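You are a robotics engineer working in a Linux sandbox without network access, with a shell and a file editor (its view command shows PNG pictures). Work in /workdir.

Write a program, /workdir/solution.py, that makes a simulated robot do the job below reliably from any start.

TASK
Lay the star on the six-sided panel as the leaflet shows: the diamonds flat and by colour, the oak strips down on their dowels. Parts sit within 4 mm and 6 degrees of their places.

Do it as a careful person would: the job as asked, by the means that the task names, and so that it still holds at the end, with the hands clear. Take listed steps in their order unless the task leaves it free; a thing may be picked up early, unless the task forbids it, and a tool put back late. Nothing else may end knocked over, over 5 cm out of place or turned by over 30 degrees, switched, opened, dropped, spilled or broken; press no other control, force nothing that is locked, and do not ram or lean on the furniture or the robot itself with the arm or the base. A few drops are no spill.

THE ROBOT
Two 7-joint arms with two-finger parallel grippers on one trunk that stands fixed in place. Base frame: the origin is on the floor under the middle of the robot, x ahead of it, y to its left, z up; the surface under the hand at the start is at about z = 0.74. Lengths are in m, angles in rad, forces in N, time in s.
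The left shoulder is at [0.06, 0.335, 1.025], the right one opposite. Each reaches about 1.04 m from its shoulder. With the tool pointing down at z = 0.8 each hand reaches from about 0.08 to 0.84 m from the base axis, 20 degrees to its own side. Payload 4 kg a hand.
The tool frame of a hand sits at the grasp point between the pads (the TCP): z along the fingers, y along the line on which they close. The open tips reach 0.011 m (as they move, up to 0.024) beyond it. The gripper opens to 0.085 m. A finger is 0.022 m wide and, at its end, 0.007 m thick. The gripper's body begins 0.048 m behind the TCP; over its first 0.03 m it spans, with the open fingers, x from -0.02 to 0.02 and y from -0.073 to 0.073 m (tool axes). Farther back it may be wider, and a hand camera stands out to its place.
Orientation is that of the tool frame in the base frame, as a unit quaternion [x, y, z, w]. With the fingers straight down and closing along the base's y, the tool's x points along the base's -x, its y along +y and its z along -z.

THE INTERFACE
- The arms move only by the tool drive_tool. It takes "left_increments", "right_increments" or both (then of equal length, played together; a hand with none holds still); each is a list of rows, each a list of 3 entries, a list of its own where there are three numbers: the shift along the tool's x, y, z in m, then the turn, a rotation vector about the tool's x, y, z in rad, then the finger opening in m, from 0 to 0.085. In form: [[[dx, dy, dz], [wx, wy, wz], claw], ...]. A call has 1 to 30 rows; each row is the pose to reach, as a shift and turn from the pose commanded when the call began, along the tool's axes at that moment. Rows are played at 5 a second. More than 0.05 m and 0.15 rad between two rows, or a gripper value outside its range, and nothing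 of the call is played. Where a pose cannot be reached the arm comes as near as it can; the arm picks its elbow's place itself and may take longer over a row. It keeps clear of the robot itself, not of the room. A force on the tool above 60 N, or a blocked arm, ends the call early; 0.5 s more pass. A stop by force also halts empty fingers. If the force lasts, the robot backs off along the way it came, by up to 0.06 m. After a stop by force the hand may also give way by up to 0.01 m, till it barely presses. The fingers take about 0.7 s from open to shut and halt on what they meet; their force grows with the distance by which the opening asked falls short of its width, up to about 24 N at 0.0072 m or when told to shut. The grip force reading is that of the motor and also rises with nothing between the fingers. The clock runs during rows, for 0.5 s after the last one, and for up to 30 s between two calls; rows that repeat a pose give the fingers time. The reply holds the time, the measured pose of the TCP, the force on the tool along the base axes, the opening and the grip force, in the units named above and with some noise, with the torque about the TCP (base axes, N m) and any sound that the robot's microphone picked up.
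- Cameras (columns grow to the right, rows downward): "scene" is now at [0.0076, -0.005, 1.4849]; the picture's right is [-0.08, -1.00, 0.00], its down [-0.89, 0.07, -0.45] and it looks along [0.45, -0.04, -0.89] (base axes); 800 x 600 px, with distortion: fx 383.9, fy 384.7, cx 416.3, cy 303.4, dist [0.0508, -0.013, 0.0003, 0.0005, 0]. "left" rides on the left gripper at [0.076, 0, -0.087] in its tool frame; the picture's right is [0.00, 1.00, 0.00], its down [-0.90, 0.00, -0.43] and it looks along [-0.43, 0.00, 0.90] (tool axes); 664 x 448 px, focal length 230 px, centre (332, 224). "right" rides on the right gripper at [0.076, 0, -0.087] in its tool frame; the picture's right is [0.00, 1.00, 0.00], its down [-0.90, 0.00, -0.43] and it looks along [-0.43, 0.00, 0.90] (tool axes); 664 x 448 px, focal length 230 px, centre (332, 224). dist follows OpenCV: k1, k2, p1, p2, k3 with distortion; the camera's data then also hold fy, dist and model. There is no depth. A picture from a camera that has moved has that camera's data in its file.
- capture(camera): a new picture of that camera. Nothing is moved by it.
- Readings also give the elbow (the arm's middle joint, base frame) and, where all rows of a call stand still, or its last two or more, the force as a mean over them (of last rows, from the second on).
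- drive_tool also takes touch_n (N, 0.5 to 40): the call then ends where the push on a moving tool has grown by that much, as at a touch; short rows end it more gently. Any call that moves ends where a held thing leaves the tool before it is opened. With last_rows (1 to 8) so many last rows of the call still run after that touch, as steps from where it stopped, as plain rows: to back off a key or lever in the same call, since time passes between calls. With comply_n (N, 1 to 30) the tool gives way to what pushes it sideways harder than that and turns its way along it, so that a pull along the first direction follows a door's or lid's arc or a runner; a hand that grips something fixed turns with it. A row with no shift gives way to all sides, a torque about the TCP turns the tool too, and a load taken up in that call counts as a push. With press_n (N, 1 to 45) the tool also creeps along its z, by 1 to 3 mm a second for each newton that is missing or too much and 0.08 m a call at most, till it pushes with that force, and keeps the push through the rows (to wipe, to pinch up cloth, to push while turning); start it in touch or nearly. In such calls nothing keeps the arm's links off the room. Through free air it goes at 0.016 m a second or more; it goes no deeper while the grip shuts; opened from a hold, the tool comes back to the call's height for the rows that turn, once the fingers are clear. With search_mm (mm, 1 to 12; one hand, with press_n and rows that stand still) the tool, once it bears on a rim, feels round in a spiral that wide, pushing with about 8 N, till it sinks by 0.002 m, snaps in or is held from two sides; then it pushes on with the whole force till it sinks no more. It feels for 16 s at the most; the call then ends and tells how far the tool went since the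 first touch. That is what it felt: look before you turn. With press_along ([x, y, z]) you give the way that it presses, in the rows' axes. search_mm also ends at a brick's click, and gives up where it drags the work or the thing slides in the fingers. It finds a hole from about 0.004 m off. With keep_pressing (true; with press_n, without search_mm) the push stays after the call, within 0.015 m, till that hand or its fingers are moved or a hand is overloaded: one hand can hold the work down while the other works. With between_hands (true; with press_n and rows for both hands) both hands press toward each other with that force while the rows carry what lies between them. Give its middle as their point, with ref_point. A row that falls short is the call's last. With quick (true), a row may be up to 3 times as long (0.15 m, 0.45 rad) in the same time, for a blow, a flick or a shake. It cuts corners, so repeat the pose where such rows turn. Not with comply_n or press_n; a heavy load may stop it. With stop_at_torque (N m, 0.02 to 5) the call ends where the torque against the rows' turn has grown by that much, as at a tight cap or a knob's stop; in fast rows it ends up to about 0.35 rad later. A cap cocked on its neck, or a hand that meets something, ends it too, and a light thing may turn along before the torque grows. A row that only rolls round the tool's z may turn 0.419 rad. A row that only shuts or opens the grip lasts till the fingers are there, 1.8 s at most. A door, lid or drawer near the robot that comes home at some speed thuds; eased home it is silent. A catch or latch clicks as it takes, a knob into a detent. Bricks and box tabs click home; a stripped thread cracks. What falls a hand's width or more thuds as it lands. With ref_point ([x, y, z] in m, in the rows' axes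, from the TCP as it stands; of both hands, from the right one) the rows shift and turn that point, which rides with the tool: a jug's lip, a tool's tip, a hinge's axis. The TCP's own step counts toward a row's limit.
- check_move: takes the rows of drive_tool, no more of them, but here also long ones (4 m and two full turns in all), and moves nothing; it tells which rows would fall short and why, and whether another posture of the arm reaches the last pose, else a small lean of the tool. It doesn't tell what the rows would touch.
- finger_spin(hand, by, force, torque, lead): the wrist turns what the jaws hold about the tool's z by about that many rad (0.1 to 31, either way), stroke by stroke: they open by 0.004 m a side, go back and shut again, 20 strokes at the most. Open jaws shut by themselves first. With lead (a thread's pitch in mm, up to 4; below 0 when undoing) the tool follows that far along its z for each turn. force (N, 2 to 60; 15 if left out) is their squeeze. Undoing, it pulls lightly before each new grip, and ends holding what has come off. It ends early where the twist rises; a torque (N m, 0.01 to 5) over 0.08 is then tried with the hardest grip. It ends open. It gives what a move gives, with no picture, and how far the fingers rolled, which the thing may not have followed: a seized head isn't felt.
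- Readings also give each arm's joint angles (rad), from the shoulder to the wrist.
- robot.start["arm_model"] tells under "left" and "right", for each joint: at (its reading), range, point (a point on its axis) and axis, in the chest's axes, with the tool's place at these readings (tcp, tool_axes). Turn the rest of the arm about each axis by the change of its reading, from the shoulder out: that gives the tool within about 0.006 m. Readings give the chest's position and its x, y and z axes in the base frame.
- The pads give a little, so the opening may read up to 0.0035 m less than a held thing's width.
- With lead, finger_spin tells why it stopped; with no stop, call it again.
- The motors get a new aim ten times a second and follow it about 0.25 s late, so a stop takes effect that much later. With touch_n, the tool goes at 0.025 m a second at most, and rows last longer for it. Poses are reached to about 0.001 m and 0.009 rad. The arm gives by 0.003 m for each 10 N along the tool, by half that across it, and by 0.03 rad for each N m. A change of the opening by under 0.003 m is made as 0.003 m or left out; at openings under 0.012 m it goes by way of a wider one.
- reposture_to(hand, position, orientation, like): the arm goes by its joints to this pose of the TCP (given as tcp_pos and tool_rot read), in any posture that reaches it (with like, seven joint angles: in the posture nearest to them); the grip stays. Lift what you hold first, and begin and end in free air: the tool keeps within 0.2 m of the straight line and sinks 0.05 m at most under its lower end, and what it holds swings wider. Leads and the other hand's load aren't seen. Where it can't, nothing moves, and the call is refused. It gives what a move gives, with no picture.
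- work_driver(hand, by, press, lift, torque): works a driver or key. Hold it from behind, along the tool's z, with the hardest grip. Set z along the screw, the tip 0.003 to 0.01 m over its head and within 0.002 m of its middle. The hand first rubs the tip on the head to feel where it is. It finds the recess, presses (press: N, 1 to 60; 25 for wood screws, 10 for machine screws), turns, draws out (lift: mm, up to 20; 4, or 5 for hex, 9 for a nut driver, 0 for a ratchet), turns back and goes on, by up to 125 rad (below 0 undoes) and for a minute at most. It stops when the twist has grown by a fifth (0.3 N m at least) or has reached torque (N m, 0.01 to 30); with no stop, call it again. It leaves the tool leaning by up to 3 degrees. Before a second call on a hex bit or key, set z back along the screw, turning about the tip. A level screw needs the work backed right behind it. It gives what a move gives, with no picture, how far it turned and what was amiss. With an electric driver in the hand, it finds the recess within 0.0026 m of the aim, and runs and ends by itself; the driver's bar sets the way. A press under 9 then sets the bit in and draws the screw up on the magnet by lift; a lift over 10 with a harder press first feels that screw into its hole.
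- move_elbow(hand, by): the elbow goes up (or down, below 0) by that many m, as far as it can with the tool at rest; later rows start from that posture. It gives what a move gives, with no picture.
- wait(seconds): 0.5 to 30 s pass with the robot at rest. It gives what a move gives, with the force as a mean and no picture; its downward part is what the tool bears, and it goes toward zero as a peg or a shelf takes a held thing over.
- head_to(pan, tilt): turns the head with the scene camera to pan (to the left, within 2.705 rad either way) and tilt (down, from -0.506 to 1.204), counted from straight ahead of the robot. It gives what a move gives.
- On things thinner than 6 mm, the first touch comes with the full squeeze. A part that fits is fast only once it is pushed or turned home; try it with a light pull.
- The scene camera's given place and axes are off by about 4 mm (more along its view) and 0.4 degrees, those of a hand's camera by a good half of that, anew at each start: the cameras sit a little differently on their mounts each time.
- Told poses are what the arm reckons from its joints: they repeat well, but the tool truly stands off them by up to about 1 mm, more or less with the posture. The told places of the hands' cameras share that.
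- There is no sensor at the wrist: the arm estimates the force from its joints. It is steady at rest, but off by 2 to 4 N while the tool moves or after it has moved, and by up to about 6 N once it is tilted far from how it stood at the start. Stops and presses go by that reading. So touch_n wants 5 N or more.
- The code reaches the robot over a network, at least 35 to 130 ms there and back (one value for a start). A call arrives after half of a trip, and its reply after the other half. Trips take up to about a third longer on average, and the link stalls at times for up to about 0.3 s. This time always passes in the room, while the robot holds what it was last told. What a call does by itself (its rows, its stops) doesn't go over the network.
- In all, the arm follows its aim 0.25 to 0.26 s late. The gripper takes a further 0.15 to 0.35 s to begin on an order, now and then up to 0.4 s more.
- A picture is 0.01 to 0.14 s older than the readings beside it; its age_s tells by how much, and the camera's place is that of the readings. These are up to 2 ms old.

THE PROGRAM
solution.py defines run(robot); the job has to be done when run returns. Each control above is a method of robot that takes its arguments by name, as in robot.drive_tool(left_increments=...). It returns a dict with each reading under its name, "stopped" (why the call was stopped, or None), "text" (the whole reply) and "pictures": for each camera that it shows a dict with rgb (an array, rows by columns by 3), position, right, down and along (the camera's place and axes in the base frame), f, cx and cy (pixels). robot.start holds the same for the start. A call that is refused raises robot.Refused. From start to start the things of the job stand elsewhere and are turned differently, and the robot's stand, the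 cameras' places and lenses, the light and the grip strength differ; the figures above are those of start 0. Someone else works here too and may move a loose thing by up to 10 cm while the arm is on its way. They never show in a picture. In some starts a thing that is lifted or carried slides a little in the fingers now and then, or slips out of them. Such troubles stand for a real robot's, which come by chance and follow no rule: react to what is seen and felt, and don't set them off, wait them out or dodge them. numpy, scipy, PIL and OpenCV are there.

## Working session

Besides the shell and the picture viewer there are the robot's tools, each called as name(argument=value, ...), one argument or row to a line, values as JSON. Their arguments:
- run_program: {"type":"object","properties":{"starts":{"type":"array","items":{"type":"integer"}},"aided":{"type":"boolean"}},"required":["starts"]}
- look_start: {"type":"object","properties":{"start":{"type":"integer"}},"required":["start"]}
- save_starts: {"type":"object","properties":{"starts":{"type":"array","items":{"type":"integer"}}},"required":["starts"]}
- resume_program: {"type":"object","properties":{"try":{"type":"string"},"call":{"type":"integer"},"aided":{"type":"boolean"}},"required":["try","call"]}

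Start 0 reads:
time_s: 0.0
left_tcp_pos: [0.4431, 0.1229, 1.0531]
left_tool_rot: [0.0, 1.0, 0.001, 0.0]
left_wrist_force: [0.0, 0.0, 0.0]
left_wrist_torque: [0.0, 0.0, 0.0]
left_width: 0.0853
left_finger_force: 0.0
left_joint angles: [0.079, 0.372, -0.607, 1.447, 0.213, 1.389, 2.449]
left_elbow: [0.209, 0.325, 1.418]
right_tcp_pos: [0.4973, -0.3215, 1.0048]
right_tool_rot: [0.0, 1.0, 0.0, 0.0]
right_wrist_force: [0.0, 0.0, 0.0]
right_wrist_torque: [0.0, 0.0, 0.0]
right_width: 0.0853
right_finger_force: 0.0
right_joint angles: [-0.744, 0.81, -1.503, 1.545, 0.808, 1.541, 2.381]
right_elbow: [0.2729, -0.5418, 1.3189]
chest position: [0.0001, -0.0001, 1.0248]
chest axes: [[1.0, 0.0, 0.0], [0.0, 1.0, 0.0], [0.0, 0.0, 1.0]]
head pan, tilt: [-0.079, 1.098]
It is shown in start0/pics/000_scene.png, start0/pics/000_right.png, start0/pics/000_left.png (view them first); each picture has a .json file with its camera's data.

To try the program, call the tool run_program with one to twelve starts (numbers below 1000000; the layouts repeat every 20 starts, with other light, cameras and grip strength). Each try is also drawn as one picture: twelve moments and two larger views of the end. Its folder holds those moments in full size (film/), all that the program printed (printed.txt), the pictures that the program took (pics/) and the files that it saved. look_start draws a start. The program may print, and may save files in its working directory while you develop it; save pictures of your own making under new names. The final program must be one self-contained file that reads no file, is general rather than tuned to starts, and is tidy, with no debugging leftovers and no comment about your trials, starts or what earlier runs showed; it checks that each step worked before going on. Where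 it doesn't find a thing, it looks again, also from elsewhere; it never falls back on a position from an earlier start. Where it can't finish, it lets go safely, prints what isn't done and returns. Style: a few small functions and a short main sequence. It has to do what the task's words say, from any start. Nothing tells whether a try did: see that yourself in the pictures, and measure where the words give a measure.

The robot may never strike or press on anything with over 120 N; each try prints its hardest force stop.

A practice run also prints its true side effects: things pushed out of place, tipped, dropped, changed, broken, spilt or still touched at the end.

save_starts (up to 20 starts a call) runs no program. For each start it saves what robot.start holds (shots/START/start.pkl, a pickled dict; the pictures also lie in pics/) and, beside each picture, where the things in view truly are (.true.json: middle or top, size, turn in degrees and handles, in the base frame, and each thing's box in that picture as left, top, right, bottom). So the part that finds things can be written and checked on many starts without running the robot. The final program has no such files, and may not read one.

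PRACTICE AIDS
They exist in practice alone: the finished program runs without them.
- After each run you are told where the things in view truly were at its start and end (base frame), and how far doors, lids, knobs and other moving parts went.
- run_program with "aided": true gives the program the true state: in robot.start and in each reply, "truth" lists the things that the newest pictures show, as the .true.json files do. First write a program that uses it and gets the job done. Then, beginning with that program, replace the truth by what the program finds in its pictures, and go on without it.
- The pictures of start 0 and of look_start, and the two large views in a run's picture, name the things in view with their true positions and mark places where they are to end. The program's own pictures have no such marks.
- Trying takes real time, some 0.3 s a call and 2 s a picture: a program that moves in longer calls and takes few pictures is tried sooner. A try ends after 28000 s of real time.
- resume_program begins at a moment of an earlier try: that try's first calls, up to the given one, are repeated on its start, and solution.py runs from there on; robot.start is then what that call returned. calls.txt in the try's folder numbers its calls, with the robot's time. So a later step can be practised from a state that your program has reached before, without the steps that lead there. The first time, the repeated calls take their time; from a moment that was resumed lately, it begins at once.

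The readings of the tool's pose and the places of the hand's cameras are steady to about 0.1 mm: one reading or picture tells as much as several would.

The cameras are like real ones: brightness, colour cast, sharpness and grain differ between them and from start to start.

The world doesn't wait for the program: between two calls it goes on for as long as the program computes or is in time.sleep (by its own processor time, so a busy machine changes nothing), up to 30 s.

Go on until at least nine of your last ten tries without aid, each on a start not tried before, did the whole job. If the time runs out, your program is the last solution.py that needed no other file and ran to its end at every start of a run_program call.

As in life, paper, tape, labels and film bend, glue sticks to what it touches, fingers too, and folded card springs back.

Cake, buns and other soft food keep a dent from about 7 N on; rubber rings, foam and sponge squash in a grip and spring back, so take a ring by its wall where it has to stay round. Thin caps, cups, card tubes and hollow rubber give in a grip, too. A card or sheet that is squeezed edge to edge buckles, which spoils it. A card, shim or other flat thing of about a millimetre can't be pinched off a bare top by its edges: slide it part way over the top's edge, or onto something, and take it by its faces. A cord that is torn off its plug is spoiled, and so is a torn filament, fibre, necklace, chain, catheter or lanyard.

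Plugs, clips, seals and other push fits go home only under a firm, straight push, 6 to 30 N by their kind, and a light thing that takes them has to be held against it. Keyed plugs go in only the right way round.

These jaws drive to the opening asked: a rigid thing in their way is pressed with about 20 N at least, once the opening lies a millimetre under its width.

```bash
cd /workdir; ls -laR . | head -50; for f in start0/pics/*.json; do echo $f; cat $f; echo; done; nproc; free -g; python3 -c "import cv2, scipy, numpy; print(cv2.__version__, scipy.__version__, numpy.__version__)"
```

```text
.:
total 16
drwxr-xr-x  4 agent agent 4096 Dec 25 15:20 .
drwxr-xr-x 22 root  root  4096 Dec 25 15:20 ..
drwxr-xr-x  2 agent agent 4096 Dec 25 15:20 pics
drwxr-xr-x  3 agent agent 4096 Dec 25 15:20 start0

./pics:
total 8
drwxr-xr-x 2 agent agent 4096 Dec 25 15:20 .
drwxr-xr-x 4 agent agent 4096 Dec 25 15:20 ..

./start0:
total 12
drwxr-xr-x 3 agent agent 4096 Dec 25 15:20 .
drwxr-xr-x 4 agent agent 4096 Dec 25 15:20 ..
drwxr-xr-x 2 agent agent 4096 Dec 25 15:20 pics

./start0/pics:
total 1416
drwxr-xr-x 2 agent agent   4096 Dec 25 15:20 .
drwxr-xr-x 3 agent agent   4096 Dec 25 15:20 ..
-rw-r--r-- 1 agent agent    191 Jan  1  1970 000_left.json
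-rw-r--r-- 1 agent agent 386899 Jan  1  1970 000_left.png
-rw-r--r-- 1 agent agent    197 Jan  1  1970 000_right.json
-rw-r--r-- 1 agent agent 415513 Jan  1  1970 000_right.png
-rw-r--r-- 1 agent agent    276 Jan  1  1970 000_scene.json
-rw-r--r-- 1 agent agent 620520 Jan  1  1970 000_scene.png
start0/pics/000_left.json
{"position": [0.3681, 0.1243, 1.1397], "right": [-0.0013, 1.0, 0.0008], "down": [0.903, 0.0009, 0.4296], "along": [0.4296, 0.0012, -0.903], "f": 230.3, "cx": 332.0, "cy": 224.0, "age_s": 0.1}
start0/pics/000_right.json
{"position": [0.4214, -0.3216, 1.0915], "right": [-0.0014, 1.0, -0.0005], "down": [0.9029, 0.0014, 0.4299], "along": [0.4299, 0.0001, -0.9029], "f": 230.3, "cx": 332.0, "cy": 224.0, "age_s": 0.104}
start0/pics/000_scene.json
{"position": [0.0076, -0.005, 1.4849], "right": [-0.0787, -0.9969, 0.0], "down": [-0.8878, 0.0701, -0.4549], "along": [0.4535, -0.0358, -0.8905], "f": 383.9, "cx": 416.3, "cy": 303.4, "fy": 384.7, "dist": [0.0508, -0.013, 0.0003, 0.0005, 0], "model": "radial", "age_s": 0.097}
2
               total        used        free      shared  buff/cache   available
Mem:               3           0           3           0           0           3
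Swap:              0           0           0
4.12.0 1.16.1 2.3.5
```

View /workdir/start0/pics/000_scene.png

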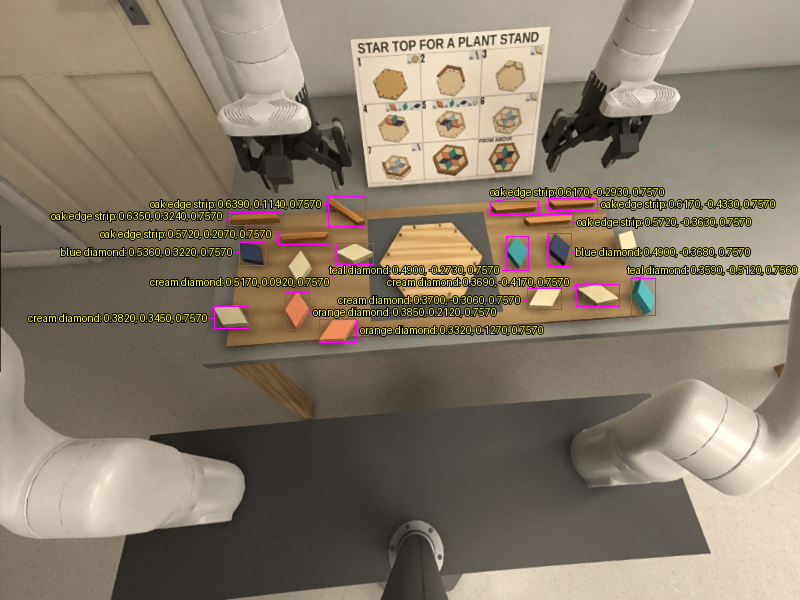

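View /workdir/start0/pics/000_right.png

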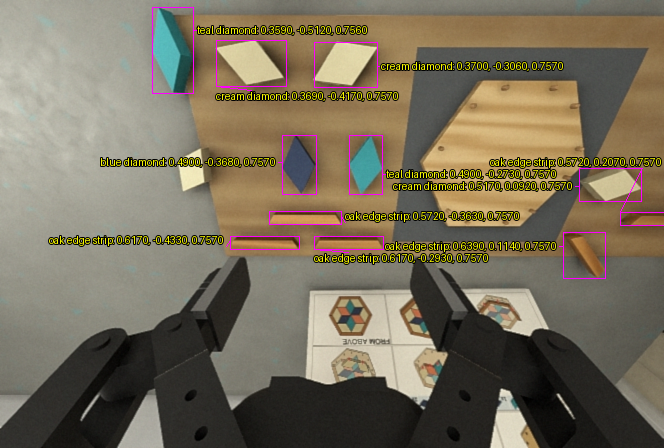

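View /workdir/start0/pics/000_left.png

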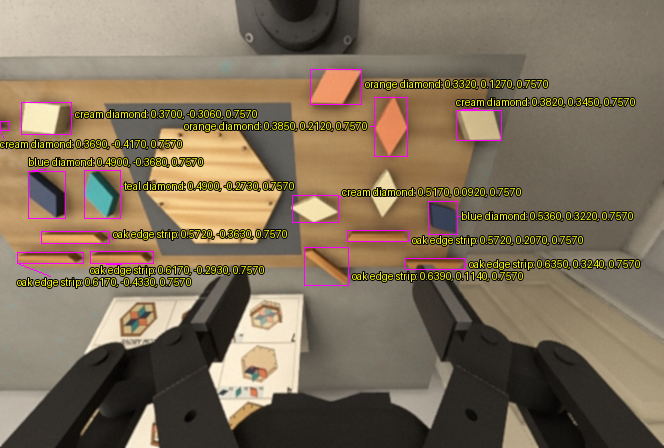

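save_starts(
  starts=[0,1,2,3,4,5,6,7,8,9,10,11,12,13,14,15,16,17,18,19],
)

```text
shots/0: start.pkl, pics/000_scene.true.json, pics/000_right.true.json, pics/000_left.true.json
shots/1: start.pkl, pics/000_scene.true.json, pics/000_right.true.json, pics/000_left.true.json
shots/2: start.pkl, pics/000_scene.true.json, pics/000_right.true.json, pics/000_left.true.json
shots/3: start.pkl, pics/000_scene.true.json, pics/000_right.true.json, pics/000_left.true.json
shots/4: start.pkl, pics/000_scene.true.json, pics/000_right.true.json, pics/000_left.true.json
shots/5: start.pkl, pics/000_scene.true.json, pics/000_right.true.json, pics/000_left.true.json
shots/6: start.pkl, pics/000_scene.true.json, pics/000_right.true.json, pics/000_left.true.json
shots/7: start.pkl, pics/000_scene.true.json, pics/000_right.true.json, pics/000_left.true.json
shots/8: start.pkl, pics/000_scene.true.json, pics/000_right.true.json, pics/000_left.true.json
shots/9: start.pkl, pics/000_scene.true.json, pics/000_right.true.json, pics/000_left.true.json
shots/10: start.pkl, pics/000_scene.true.json, pics/000_right.true.json, pics/000_left.true.json
shots/11: start.pkl, pics/000_scene.true.json, pics/000_right.true.json, pics/000_left.true.json
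shots/12: start.pkl, pics/000_scene.true.json, pics/000_right.true.json, pics/000_left.true.json
shots/13: start.pkl, pics/000_scene.true.json, pics/000_right.true.json, pics/000_left.true.json
shots/14: start.pkl, pics/000_scene.true.json, pics/000_right.true.json, pics/000_left.true.json
shots/15: start.pkl, pics/000_scene.true.json, pics/000_right.true.json, pics/000_left.true.json
shots/16: start.pkl, pics/000_scene.true.json, pics/000_right.true.json, pics/000_left.true.json
shots/17: start.pkl, pics/000_scene.true.json, pics/000_right.true.json, pics/000_left.true.json
shots/18: start.pkl, pics/000_scene.true.json, pics/000_right.true.json, pics/000_left.true.json
shots/19: start.pkl, pics/000_scene.true.json, pics/000_right.true.json, pics/000_left.true.json
```

```bash
cd /workdir; python3 -c "
from PIL import Image
im=Image.open('start0/pics/000_scene.png').crop((340,15,560,200)).resize((1320,1110),Image.LANCZOS); im.save('pics/leaf0.png')"; ls -R shots | head -40
```

```text
shots:
0
1
10
11
12
13
14
15
16
17
18
19
2
3
4
5
6
7
8
9

shots/0:
pics
start.pkl

shots/0/pics:
000_left.json
000_left.png
000_left.true.json
000_right.json
000_right.png
000_right.true.json
000_scene.json
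000_scene.png
000_scene.true.json

shots/1:
pics
start.pkl
```

View /workdir/pics/leaf0.png

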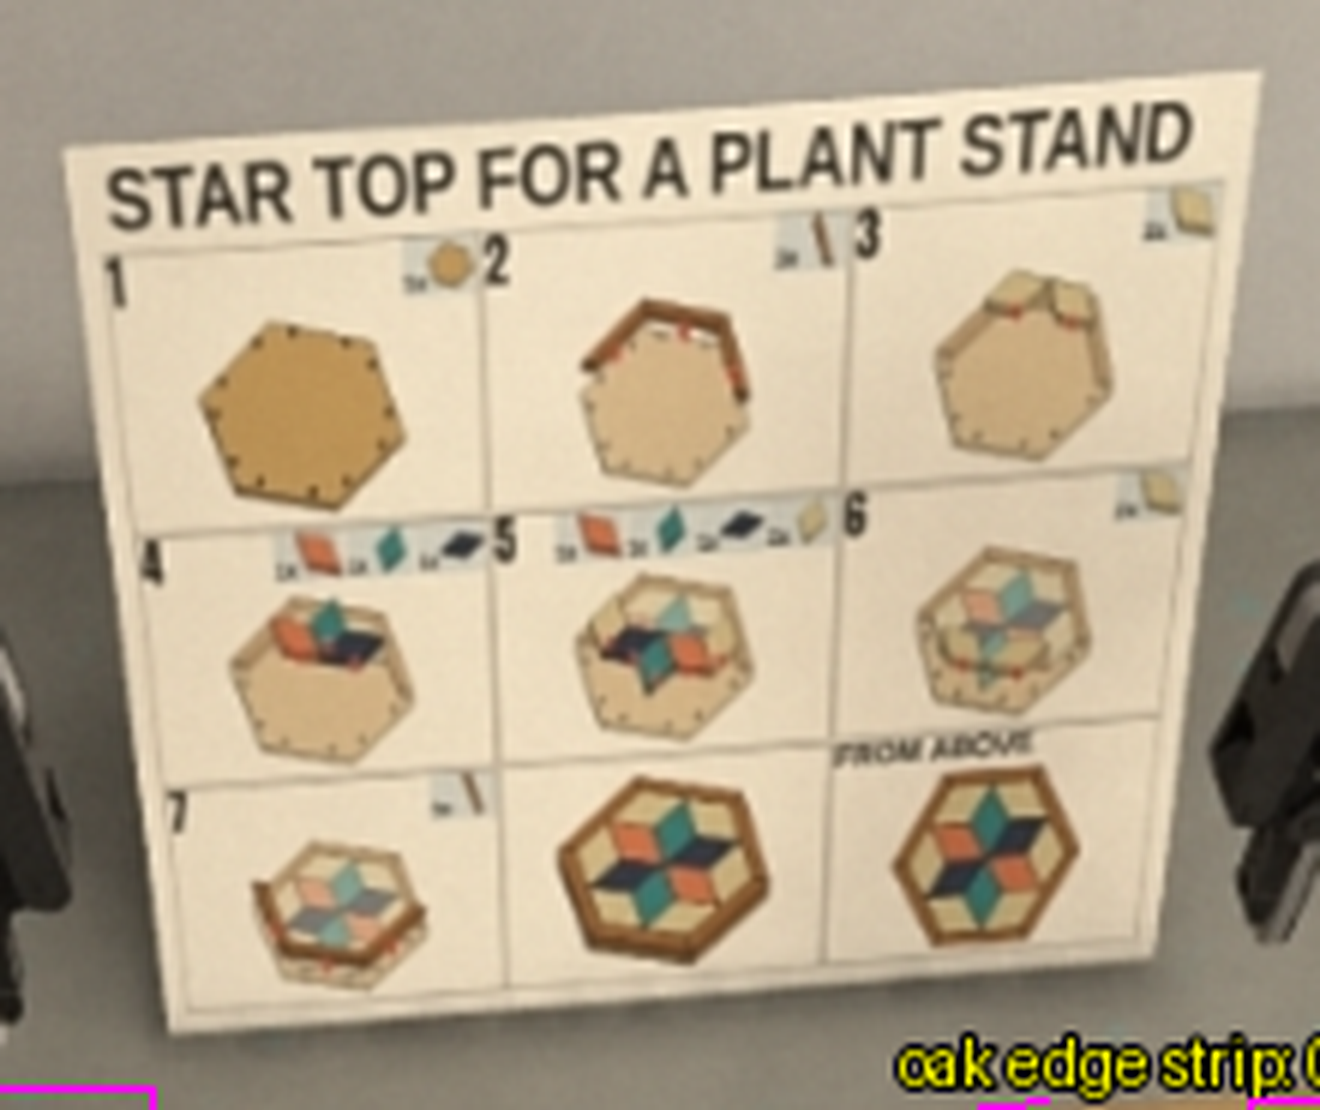

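```bash
cd /workdir; cat shots/0/pics/000_scene.true.json; echo; python3 -c "
import pickle
s=pickle.load(open('shots/0/start.pkl','rb'))
for k,v in s.items():
    if k=='pictures':
        for c,p in v.items(): print(c,{a:(b if a!='rgb' else b.shape) for a,b in p.items()})
    else: print(k,':',v)
"
```

```text
{"time_s": 0.0, "things": [{"name": "oak edge strip", "centre": [0.617, -0.293, 0.757], "size": [0.114, 0.016, 0.016], "yaw": -90.0, "tilt": 0, "foot_top_z": [0.749, 0.765], "box": [490, 201, 538, 214]}, {"name": "oak edge strip", "centre": [0.639, 0.114, 0.757], "size": [0.114, 0.016, 0.016], "yaw": -134.0, "tilt": 0, "foot_top_z": [0.749, 0.765], "box": [328, 196, 365, 226]}, {"name": "oak edge strip", "centre": [0.617, -0.433, 0.757], "size": [0.114, 0.016, 0.016], "yaw": -90.0, "tilt": 0, "foot_top_z": [0.749, 0.765], "box": [548, 198, 597, 210]}, {"name": "oak edge strip", "centre": [0.635, 0.324, 0.757], "size": [0.114, 0.016, 0.016], "yaw": 90.0, "tilt": 0, "foot_top_z": [0.749, 0.765], "box": [229, 212, 281, 225]}, {"name": "oak edge strip", "centre": [0.572, -0.363, 0.757], "size": [0.114, 0.016, 0.016], "yaw": -90.0, "tilt": 0, "foot_top_z": [0.749, 0.765], "box": [523, 214, 573, 227]}, {"name": "oak edge strip", "centre": [0.572, 0.207, 0.757], "size": [0.114, 0.016, 0.016], "yaw": -90.0, "tilt": 0, "foot_top_z": [0.749, 0.765], "box": [278, 231, 329, 244]}, {"name": "teal diamond", "centre": [0.49, -0.273, 0.757], "size": [0.082, 0.047, 0.016], "yaw": -6.0, "tilt": 0, "foot_top_z": [0.749, 0.765], "box": [506, 236, 528, 270]}, {"name": "orange diamond", "centre": [0.385, 0.212, 0.757], "size": [0.082, 0.047, 0.016], "yaw": 1.0, "tilt": 0, "foot_top_z": [0.749, 0.765], "box": [285, 292, 309, 329]}, {"name": "blue diamond", "centre": [0.536, 0.322, 0.757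], "size": [0.082, 0.047, 0.016], "yaw": -135.0, "tilt": 0, "foot_top_z": [0.749, 0.765], "box": [239, 242, 265, 265]}, {"name": "teal diamond", "centre": [0.359, -0.512, 0.756], "size": [0.082, 0.047, 0.016], "yaw": 173.0, "tilt": 23, "foot_top_z": [0.737, 0.775], "box": [631, 278, 655, 315]}, {"name": "orange diamond", "centre": [0.332, 0.127, 0.757], "size": [0.082, 0.047, 0.016], "yaw": -62.0, "tilt": 0, "foot_top_z": [0.749, 0.765], "box": [319, 319, 356, 342]}, {"name": "blue diamond", "centre": [0.49, -0.368, 0.757], "size": [0.082, 0.047, 0.016], "yaw": 3.0, "tilt": 0, "foot_top_z": [0.749, 0.765], "box": [548, 233, 571, 266]}, {"name": "cream diamond", "centre": [0.37, -0.306, 0.757], "size": [0.082, 0.047, 0.016], "yaw": 113.0, "tilt": 0, "foot_top_z": [0.749, 0.765], "box": [527, 288, 561, 309]}, {"name": "cream diamond", "centre": [0.369, -0.417, 0.757], "size": [0.082, 0.047, 0.016], "yaw": 69.0, "tilt": 0, "foot_top_z": [0.749, 0.765], "box": [576, 284, 619, 306]}, {"name": "cream diamond", "centre": [0.382, 0.345, 0.757], "size": [0.082, 0.047, 0.016], "yaw": 61.0, "tilt": 0, "foot_top_z": [0.749, 0.765], "box": [214, 306, 249, 328]}, {"name": "cream diamond", "centre": [0.517, 0.092, 0.757], "size": [0.082, 0.047, 0.016], "yaw": 84.0, "tilt": 0, "foot_top_z": [0.749, 0.765], "box": [336, 243, 373, 264]}]}
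stopped : None
text : time_s: 0.0
left_tcp_pos: [0.4431, 0.1229, 1.0531]
left_tool_rot: [0.0, 1.0, 0.001, 0.0]
left_wrist_force: [0.0, 0.0, 0.0]
left_wrist_torque: [0.0, 0.0, 0.0]
left_width: 0.0853
left_finger_force: 0.0
left_joint angles: [0.079, 0.372, -0.607, 1.447, 0.213, 1.389, 2.449]
left_elbow: [0.209, 0.325, 1.418]
right_tcp_pos: [0.4973, -0.3215, 1.0048]
right_tool_rot: [0.0, 1.0, 0.0, 0.0]
right_wrist_force: [0.0, 0.0, 0.0]
right_wrist_torque: [0.0, 0.0, 0.0]
right_width: 0.0853
right_finger_force: 0.0
right_joint angles: [-0.744, 0.81, -1.503, 1.545, 0.808, 1.541, 2.381]
right_elbow: [0.2729, -0.5418, 1.3189]
chest position: [0.0001, -0.0001, 1.0248]
chest axes: [[1.0, 0.0, 0.0], [0.0, 1.0, 0.0], [0.0, 0.0, 1.0]]
head pan, tilt: [-0.079, 1.098]
time_s : 0.0
left_tcp_pos : [0.4431, 0.1229, 1.0531]
left_tool_rot : [0.0, 1.0, 0.001, 0.0]
left_wrist_force : [0.0, 0.0, 0.0]
left_wrist_torque : [0.0, 0.0, 0.0]
left_width : 0.0853
left_finger_force : 0.0
left_joint angles : [0.079, 0.372, -0.607, 1.447, 0.213, 1.389, 2.449]
left_elbow : [0.209, 0.325, 1.418]
right_tcp_pos : [0.4973, -0.3215, 1.0048]
right_tool_rot : [0.0, 1.0, 0.0, 0.0]
right_wrist_force : [0.0, 0.0, 0.0]
right_wrist_torque : [0.0, 0.0, 0.0]
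right_width : 0.0853
right_finger_force : 0.0
right_joint angles : [-0.744, 0.81, -1.503, 1.545, 0.808, 1.541, 2.381]
right_elbow : [0.2729, -0.5418, 1.3189]
chest position : [0.0001, -0.0001, 1.0248]
chest axes : [[1.0, 0.0, 0.0], [0.0, 1.0, 0.0], [0.0, 0.0, 1.0]]
head pan, tilt : [-0.079, 1.098]
scene {'position': array([ 0.0076, -0.005 ,  1.4849]), 'right': array([-0.0787, -0.9969,  0.    ]), 'down': array([-0.8878,  0.0701, -0.4549]), 'along': array([ 0.4535, -0.0358, -0.8905]), 'f': 383.9, 'cx': 416.3, 'cy': 303.4, 'fy': 384.7, 'dist': array([ 0.0508, -0.013 ,  0.0003,  0.0005,  0.    ]), 'model': 'radial', 'age_s': 0.097, 'rgb': (600, 800, 3)}
right {'position': array([ 0.4214, -0.3216,  1.0915]), 'right': array([-1.4e-03,  1.0e+00, -5.0e-04]), 'down': array([0.9029, 0.0014, 0.4299]), 'along': array([ 4.299e-01,  1.000e-04, -9.029e-01]), 'f': 230.3, 'cx': 332.0, 'cy': 224.0, 'age_s': 0.104, 'rgb': (448, 664, 3)}
left {'position': array([0.3681, 0.1243, 1.1397]), 'right': array([-1.3e-03,  1.0e+00,  8.0e-04]), 'down': array([9.030e-01, 9.000e-04, 4.296e-01]), 'along': array([ 0.4296,  0.0012, -0.903 ]), 'f': 230.3, 'cx': 332.0, 'cy': 224.0, 'age_s': 0.1, 'rgb': (448, 664, 3)}
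arm_model : {'left': {'at': [0.07802, 0.37158, -0.60755, 1.44723, 0.21258, 1.38998, 2.44922], 'range': [[-3.05433, 3.05433], [-2.19911, 2.19911], [-3.05433, 3.05433], [0.03491, 2.53073], [-3.05433, 3.05433], [-2.04204, 2.04204], [-3.05433, 3.05433]], 'point': [[0.06, 0.33, -0.1284], [0.0604, 0.3354, 0.0], [0.1371, 0.3358, 0.196], [0.2094, 0.3248, 0.3934], [0.3635, 0.1891, 0.357], [0.4436, 0.1225, 0.3378], [0.4434, 0.1225, 0.1703]], 'axis': [[0.0, 0.0, -1.0], [0.078, 0.997, 0.0], [0.362, -0.0283, 0.9318], [0.5943, 0.7771, -0.2073], [0.7573, -0.6274, -0.181], [0.638, 0.77, 0.0002], [-0.0008, 0.001, -1.0]], 'slides': [False, False, False, False, False, False, False], 'tcp': [0.4432, 0.1227, 0.0283], 'tool_axes': [[-1.0, -0.0004, 0.0008], [-0.0004, 1.0, 0.001], [-0.0008, 0.001, -1.0]]}, 'right': {'at': [-0.74386, 0.81018, -1.50325, 1.54497, 0.80791, 1.54043, 2.38063], 'range': [[-3.05433, 3.05433], [-2.19911, 2.19911], [-3.05433, 3.05433], [0.03491, 2.53073], [-3.05433, 3.05433], [-2.04204, 2.04204], [-3.05433, 3.05433]], 'point': [[0.06, -0.33, -0.1284], [0.0564, -0.334, 0.0], [0.1642, -0.4418, 0.145], [0.2734, -0.5417, 0.2947], [0.4212, -0.3947, 0.2928], [0.4977, -0.3215, 0.2895], [0.4975, -0.3214, 0.1221]], 'axis': [[0.0, 0.0, 1.0], [0.6771, 0.7359, 0.0], [-0.533, 0.4905, -0.6894], [-0.4605, 0.5154, 0.7227], [-0.7234, -0.6898, 0.031], [-0.6901, 0.7237, 0.0003], [0.0007, 0.0003, 1.0]], 'slides': [False, False, False, False, False, False, False], 'tcp': [0.4974, -0.3215, -0.02], 'tool_axes': [[-1.0, -0.0007, 0.0007], [-0.0007, 1.0, -0.0003], [-0.0007, -0.0003, -1.0]]}}
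```

```bash
cd /workdir; python3 -c "
import pickle, numpy as np
from PIL import Image
for g in range(5):
    W=Image.new('RGB',(1600,1200))
    for k in range(4):
        s=pickle.load(open(f'shots/{g*4+k}/start.pkl','rb'))
        W.paste(Image.fromarray(s['pictures']['scene']['rgb']).resize((800,600)),((k%2)*800,(k//2)*600))
    W.save(f'pics/sheet{g}.png')
"; for i in $(seq 0 19); do python3 -c "
import pickle,json
s=pickle.load(open('shots/$i/start.pkl','rb'))
t=json.load(open('shots/$i/pics/000_scene.true.json'))['things']
print($i,s['left_tcp_pos'],s['right_tcp_pos'],s['head pan, tilt'],s['chest position'],len(t),set(x['name'] for x in t),set(tuple(x['size']) for x in t),sorted(set(x['centre'][2] for x in t)),[x['tilt'] for x in t if x['tilt']])
"; done
```

```text
0 [0.4431, 0.1229, 1.0531] [0.4973, -0.3215, 1.0048] [-0.079, 1.098] [0.0001, -0.0001, 1.0248] 16 {'orange diamond', 'cream diamond', 'oak edge strip', 'teal diamond', 'blue diamond'} {(0.082, 0.047, 0.016), (0.114, 0.016, 0.016)} [0.756, 0.757] [23]
1 [0.46, 0.2897, 1.0356] [0.4502, -0.0951, 1.0864] [0.07, 0.93] [-0.0, 0.0, 1.0247] 16 {'oak edge strip', 'teal diamond', 'cream diamond', 'orange diamond', 'blue diamond'} {(0.082, 0.047, 0.016), (0.114, 0.016, 0.016)} [0.755, 0.756, 0.757] [8, 14]
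2 [0.53, 0.1206, 1.01] [0.4824, -0.2501, 0.9921] [-0.136, 0.859] [0.0, 0.0002, 1.0248] 16 {'orange diamond', 'oak edge strip', 'teal diamond', 'cream diamond', 'blue diamond'} {(0.082, 0.047, 0.016), (0.114, 0.016, 0.016)} [0.755, 0.757] [11, 14]
3 [0.4752, 0.2636, 1.0162] [0.4386, -0.1379, 1.0622] [0.106, 0.972] [-0.0, 0.0001, 1.025] 16 {'oak edge strip', 'blue diamond', 'orange diamond', 'teal diamond', 'cream diamond'} {(0.082, 0.047, 0.016), (0.114, 0.016, 0.016)} [0.748, 0.754, 0.755, 0.756, 0.757] [9, 20, 26, 20]
4 [0.5349, 0.0972, 1.0004] [0.4396, -0.3204, 1.0809] [-0.119, 0.995] [-0.0, 0.0001, 1.0249] 16 {'oak edge strip', 'cream diamond', 'teal diamond', 'orange diamond', 'blue diamond'} {(0.082, 0.047, 0.016), (0.114, 0.016, 0.016)} [0.748, 0.754, 0.755, 0.757] [13, 12]
5 [0.4397, 0.3211, 1.0865] [0.5131, -0.1787, 0.9973] [0.026, 1.134] [-0.0001, 0.0, 1.0248] 16 {'cream diamond', 'blue diamond', 'oak edge strip', 'teal diamond', 'orange diamond'} {(0.082, 0.047, 0.016), (0.114, 0.016, 0.016)} [0.748, 0.755, 0.757] [90, 8]
6 [0.5228, 0.1471, 1.0224] [0.4913, -0.233, 1.0185] [-0.094, 1.016] [0.0001, 0.0001, 1.0247] 16 {'orange diamond', 'teal diamond', 'blue diamond', 'oak edge strip', 'cream diamond'} {(0.082, 0.047, 0.016), (0.114, 0.016, 0.016)} [0.757] []
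7 [0.5164, 0.168, 1.0267] [0.4755, -0.2624, 1.0623] [-0.094, 0.941] [0.0, -0.0001, 1.0247] 16 {'cream diamond', 'oak edge strip', 'teal diamond', 'orange diamond', 'blue diamond'} {(0.082, 0.047, 0.016), (0.114, 0.016, 0.016)} [0.755, 0.756, 0.757] [14, 19]
8 [0.4836, 0.3631, 1.0707] [0.5172, -0.1665, 1.0247] [0.073, 1.112] [-0.0, -0.0001, 1.0248] 16 {'orange diamond', 'teal diamond', 'oak edge strip', 'blue diamond', 'cream diamond'} {(0.082, 0.047, 0.016), (0.114, 0.016, 0.016)} [0.748, 0.756, 0.757] [12]
9 [0.4861, 0.2436, 1.0211] [0.4936, -0.2276, 1.0084] [0.216, 0.869] [-0.0001, 0.0, 1.025] 16 {'oak edge strip', 'teal diamond', 'cream diamond', 'orange diamond', 'blue diamond'} {(0.082, 0.047, 0.016), (0.114, 0.016, 0.016)} [0.748, 0.756, 0.757] [11]
10 [0.4586, 0.0366, 0.9937] [0.453, -0.3007, 1.0399] [-0.19, 1.002] [-0.0001, 0.0001, 1.0249] 16 {'cream diamond', 'orange diamond', 'oak edge strip', 'teal diamond', 'blue diamond'} {(0.082, 0.047, 0.016), (0.114, 0.016, 0.016)} [0.754, 0.757] [8, 18]
11 [0.4553, 0.0619, 0.987] [0.4576, -0.294, 1.0582] [-0.216, 0.995] [0.0, 0.0, 1.0248] 16 {'teal diamond', 'oak edge strip', 'cream diamond', 'orange diamond', 'blue diamond'} {(0.082, 0.047, 0.016), (0.114, 0.016, 0.016)} [0.748, 0.755, 0.757] [7, 20]
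12 [0.5406, 0.3047, 1.0145] [0.522, -0.1492, 1.009] [0.026, 1.042] [-0.0, -0.0001, 1.025] 16 {'cream diamond', 'oak edge strip', 'blue diamond', 'orange diamond', 'teal diamond'} {(0.082, 0.047, 0.016), (0.114, 0.016, 0.016)} [0.754, 0.755, 0.757] [21, 13, 18]
13 [0.4513, 0.0899, 1.0879] [0.5104, -0.4356, 1.0066] [-0.213, 1.073] [0.0, 0.0002, 1.0248] 16 {'oak edge strip', 'blue diamond', 'teal diamond', 'orange diamond', 'cream diamond'} {(0.082, 0.047, 0.016), (0.114, 0.016, 0.016)} [0.748, 0.757] []
14 [0.5066, 0.1963, 1.0232] [0.4431, -0.1236, 1.0797] [0.115, 0.812] [-0.0002, 0.0001, 1.0248] 16 {'teal diamond', 'oak edge strip', 'blue diamond', 'cream diamond', 'orange diamond'} {(0.082, 0.047, 0.016), (0.114, 0.016, 0.016)} [0.755, 0.756, 0.757] [13, 7, 25, 12]
15 [0.4752, 0.2635, 1.0496] [0.5195, -0.1581, 0.9927] [0.15, 0.906] [0.0001, -0.0001, 1.0248] 16 {'orange diamond', 'blue diamond', 'teal diamond', 'oak edge strip', 'cream diamond'} {(0.082, 0.047, 0.016), (0.114, 0.016, 0.016)} [0.757] []
16 [0.4422, 0.126, 1.0516] [0.4813, -0.2521, 1.0154] [-0.134, 1.091] [0.0002, -0.0001, 1.0246] 16 {'cream diamond', 'teal diamond', 'orange diamond', 'blue diamond', 'oak edge strip'} {(0.082, 0.047, 0.016), (0.114, 0.016, 0.016)} [0.748, 0.755, 0.757] [8, 12]
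17 [0.4427, 0.1242, 1.0774] [0.4821, -0.2507, 1.0253] [-0.105, 0.958] [0.0001, 0.0, 1.0247] 16 {'cream diamond', 'oak edge strip', 'blue diamond', 'teal diamond', 'orange diamond'} {(0.082, 0.047, 0.016), (0.114, 0.016, 0.016)} [0.748, 0.757] [90]
18 [0.5256, 0.1382, 1.0028] [0.4223, -0.3428, 1.0923] [-0.257, 1.11] [-0.0001, 0.0, 1.0248] 16 {'orange diamond', 'oak edge strip', 'teal diamond', 'cream diamond', 'blue diamond'} {(0.082, 0.047, 0.016), (0.114, 0.016, 0.016)} [0.755, 0.757] [12]
19 [0.4914, 0.2322, 1.0469] [0.5191, -0.1603, 1.0346] [0.079, 0.988] [-0.0, 0.0, 1.0248] 16 {'teal diamond', 'cream diamond', 'orange diamond', 'oak edge strip', 'blue diamond'} {(0.082, 0.047, 0.016), (0.114, 0.016, 0.016)} [0.755, 0.757] [12]
```

View /workdir/pics/sheet0.png

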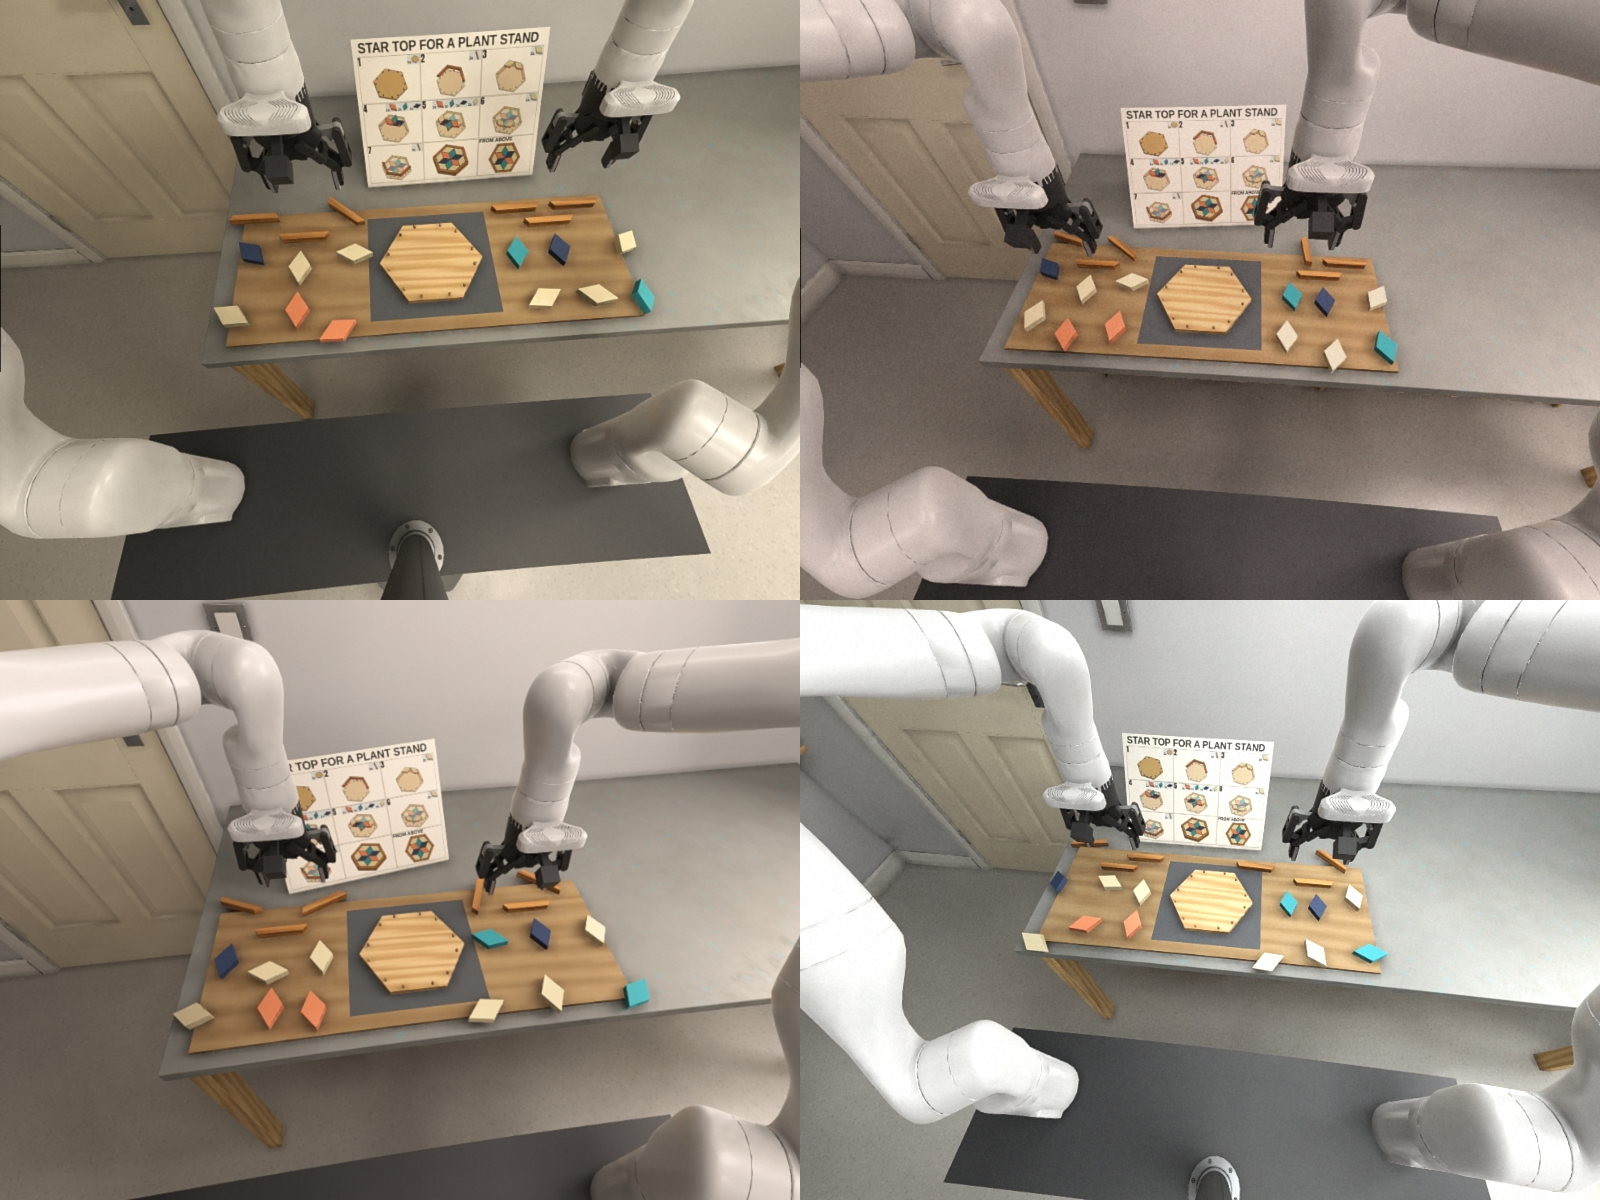

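View /workdir/pics/sheet1.png

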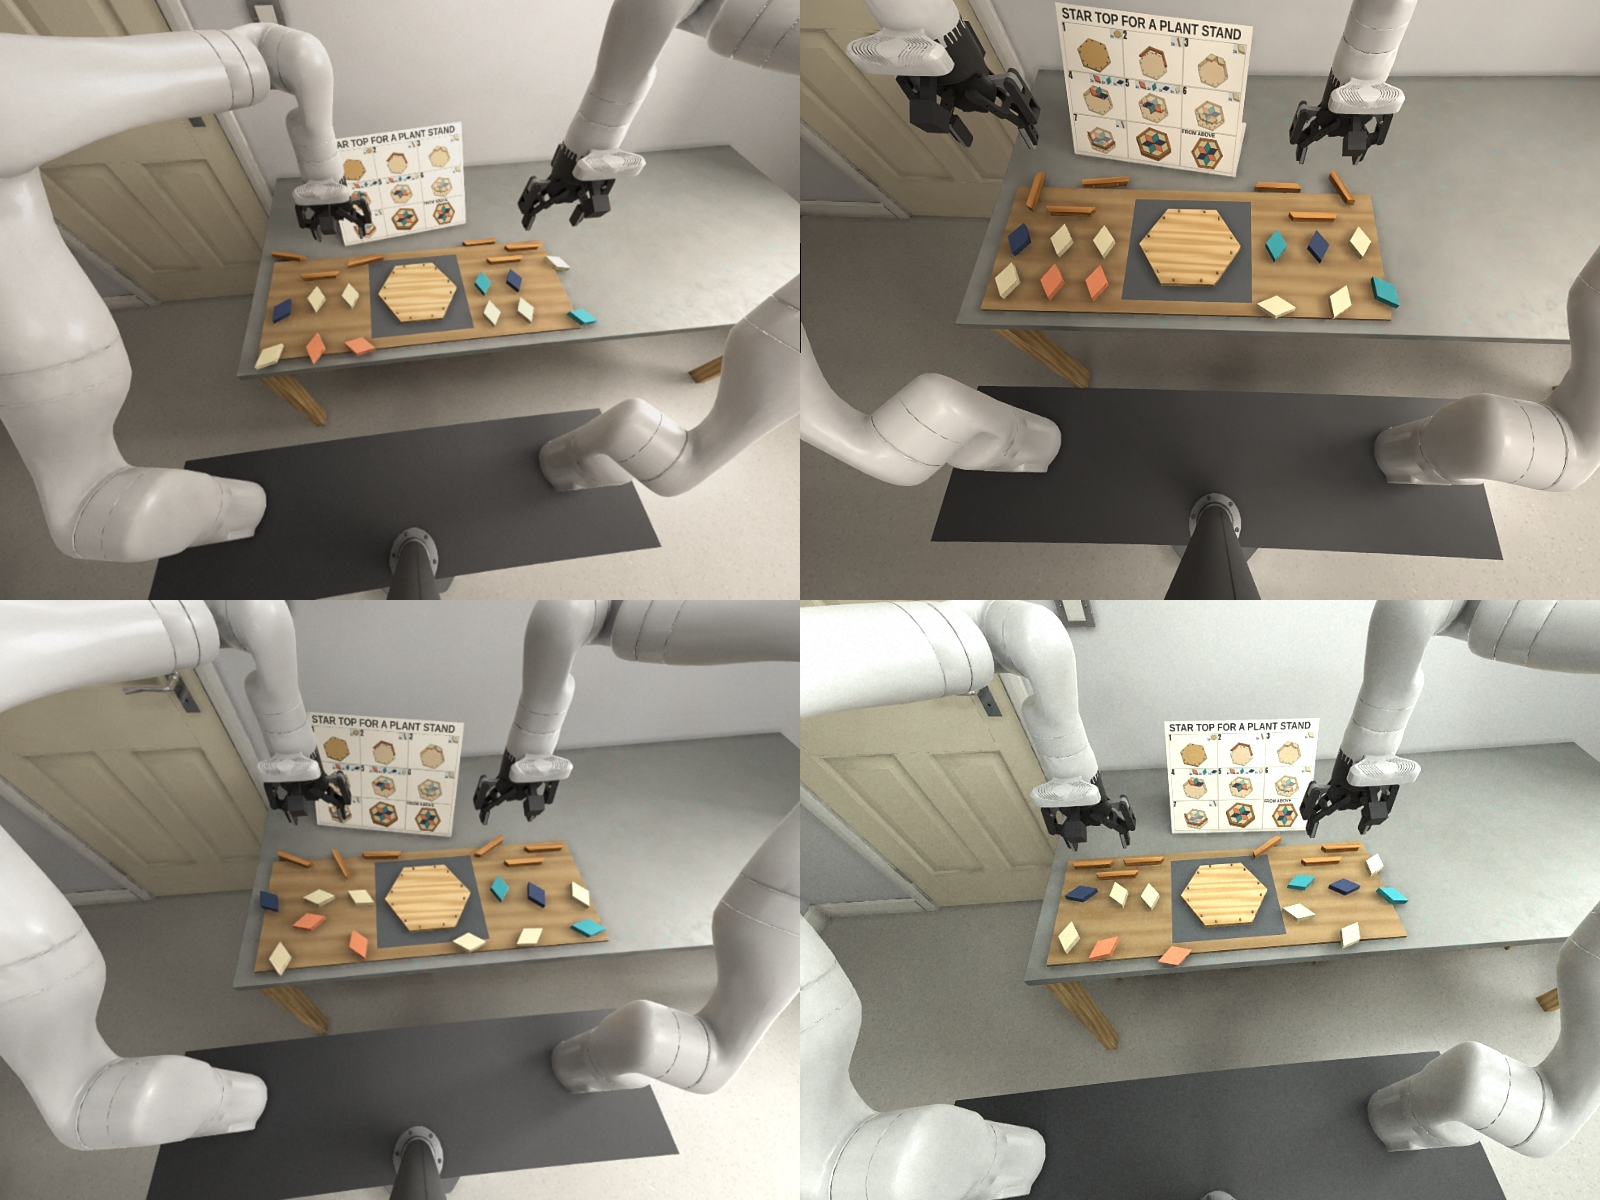

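```bash
cd /workdir; cat > lib0.py <<'E'
import pickle, json, numpy as np, cv2
def project(pic, P):
    d=np.asarray(P,float)-pic['position']
    z=d@pic['along']; x=(d@pic['right'])/z; y=(d@pic['down'])/z
    if 'dist' in pic and pic['dist'] is not None:
        k1,k2,p1,p2,k3=pic['dist']; r2=x*x+y*y; g=1+k1*r2+k2*r2*r2+k3*r2**3
        x,y=x*g+2*p1*x*y+p2*(r2+2*x*x), y*g+p1*(r2+2*y*y)+2*p2*x*y
    return np.stack([pic['cx']+pic['f']*x, pic['cy']+pic.get('fy',pic['f'])*y],-1)
def ortho(pic,z,x0,x1,y0,y1,res):
    xs=np.arange(x1,x0,-res); ys=np.arange(y1,y0,-res)
    X,Y=np.meshgrid(xs,ys,indexing='ij')
    uv=project(pic,np.stack([X,Y,np.full_like(X,z)],-1)).astype(np.float32)
    return cv2.remap(pic['rgb'],uv[...,0]-0.5,uv[...,1]-0.5,cv2.INTER_CUBIC)
def load(i): return pickle.load(open(f'shots/{i}/start.pkl','rb'))
def truth(i,c='scene'): return json.load(open(f'shots/{i}/pics/000_{c}.true.json'))['things']
E
python3 -c "
from lib0 import *
ims=[]
for i in range(8,20):
    s=load(i); o=ortho(s['pictures']['scene'],0.765,0.22,0.78,-0.7,0.7,0.002); cv2.putText(o,str(i),(5,20),0,0.7,(255,0,0),2); ims.append(o[:280,:700])
W=np.vstack([np.hstack(ims[k:k+2]) for k in range(0,12,2)])
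cv2.imwrite('pics/o.png',W[...,::-1])
for i in range(20):
    T={}
    for c in ['scene','left','right']:
        for t in truth(i,c): T[tuple(t['centre'])]=t
    C=np.array(list(T)); print(i,len(T),C.min(0),C.max(0),[(t['name'],t['centre'],t['yaw'],t['tilt']) for t in T.values() if t['tilt'] and 'oak' in t['name']])
"
```

```text
0 16 [ 0.332 -0.512  0.756] [0.639 0.345 0.757] []
1 16 [ 0.444 -0.337  0.755] [0.76  0.472 0.757] [('oak edge strip', [0.758, -0.186, 0.756], -178.0, 8), ('oak edge strip', [0.76, 0.455, 0.755], -112.0, 14)]
2 16 [ 0.373 -0.507  0.755] [0.712 0.354 0.757] [('oak edge strip', [0.712, 0.309, 0.755], -119.0, 11)]
3 16 [ 0.361 -0.335  0.748] [0.717 0.51  0.757] [('oak edge strip', [0.717, -0.274, 0.754], 41.0, 9)]
4 16 [ 0.377 -0.516  0.748] [0.715 0.318 0.757] [('oak edge strip', [0.715, 0.312, 0.754], -110.0, 13)]
5 16 [ 0.338 -0.348  0.748] [0.669 0.457 0.757] [('oak edge strip', [0.669, 0.291, 0.748], 97.0, 90), ('oak edge strip', [0.662, -0.286, 0.755], -162.0, 8)]
6 16 [ 0.341 -0.463  0.757] [0.645 0.34  0.757] []
7 16 [ 0.412 -0.511  0.755] [0.743 0.307 0.757] []
8 16 [ 0.404 -0.336  0.748] [0.716 0.509 0.757] []
9 16 [ 0.439 -0.363  0.748] [0.766 0.437 0.757] [('oak edge strip', [0.758, 0.188, 0.756], -126.0, 11)]
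10 16 [ 0.325 -0.55   0.754] [0.669 0.297 0.757] [('oak edge strip', [0.669, -0.481, 0.754], 35.0, 8), ('oak edge strip', [0.66, 0.235, 0.754], 106.0, 18)]
11 16 [ 0.313 -0.555  0.748] [0.667 0.29  0.757] [('oak edge strip', [0.663, -0.482, 0.755], -179.0, 7)]
12 16 [ 0.378 -0.406  0.754] [0.709 0.463 0.757] [('oak edge strip', [0.709, -0.145, 0.754], -100.0, 21)]
13 16 [ 0.332 -0.514  0.748] [0.66  0.307 0.757] []
14 16 [ 0.453 -0.415  0.755] [0.765 0.437 0.757] [('oak edge strip', [0.753, -0.12, 0.757], 132.0, 13), ('oak edge strip', [0.765, 0.261, 0.755], -1.0, 7), ('oak edge strip', [0.757, -0.333, 0.755], -98.0, 25)]
15 16 [ 0.402 -0.299  0.757] [0.699 0.473 0.757] []
16 16 [ 0.353 -0.488  0.748] [0.666 0.361 0.757] [('oak edge strip', [0.662, 0.285, 0.755], 5.0, 8)]
17 16 [ 0.4   -0.463  0.748] [0.722 0.307 0.757] [('oak edge strip', [0.722, 0.068, 0.748], 93.0, 90)]
18 16 [ 0.342 -0.555  0.755] [0.661 0.273 0.757] [('oak edge strip', [0.661, -0.318, 0.755], 126.0, 12)]
19 16 [ 0.351 -0.389  0.755] [0.659 0.448 0.757] [('oak edge strip', [0.659, -0.12, 0.755], -61.0, 12)]
```

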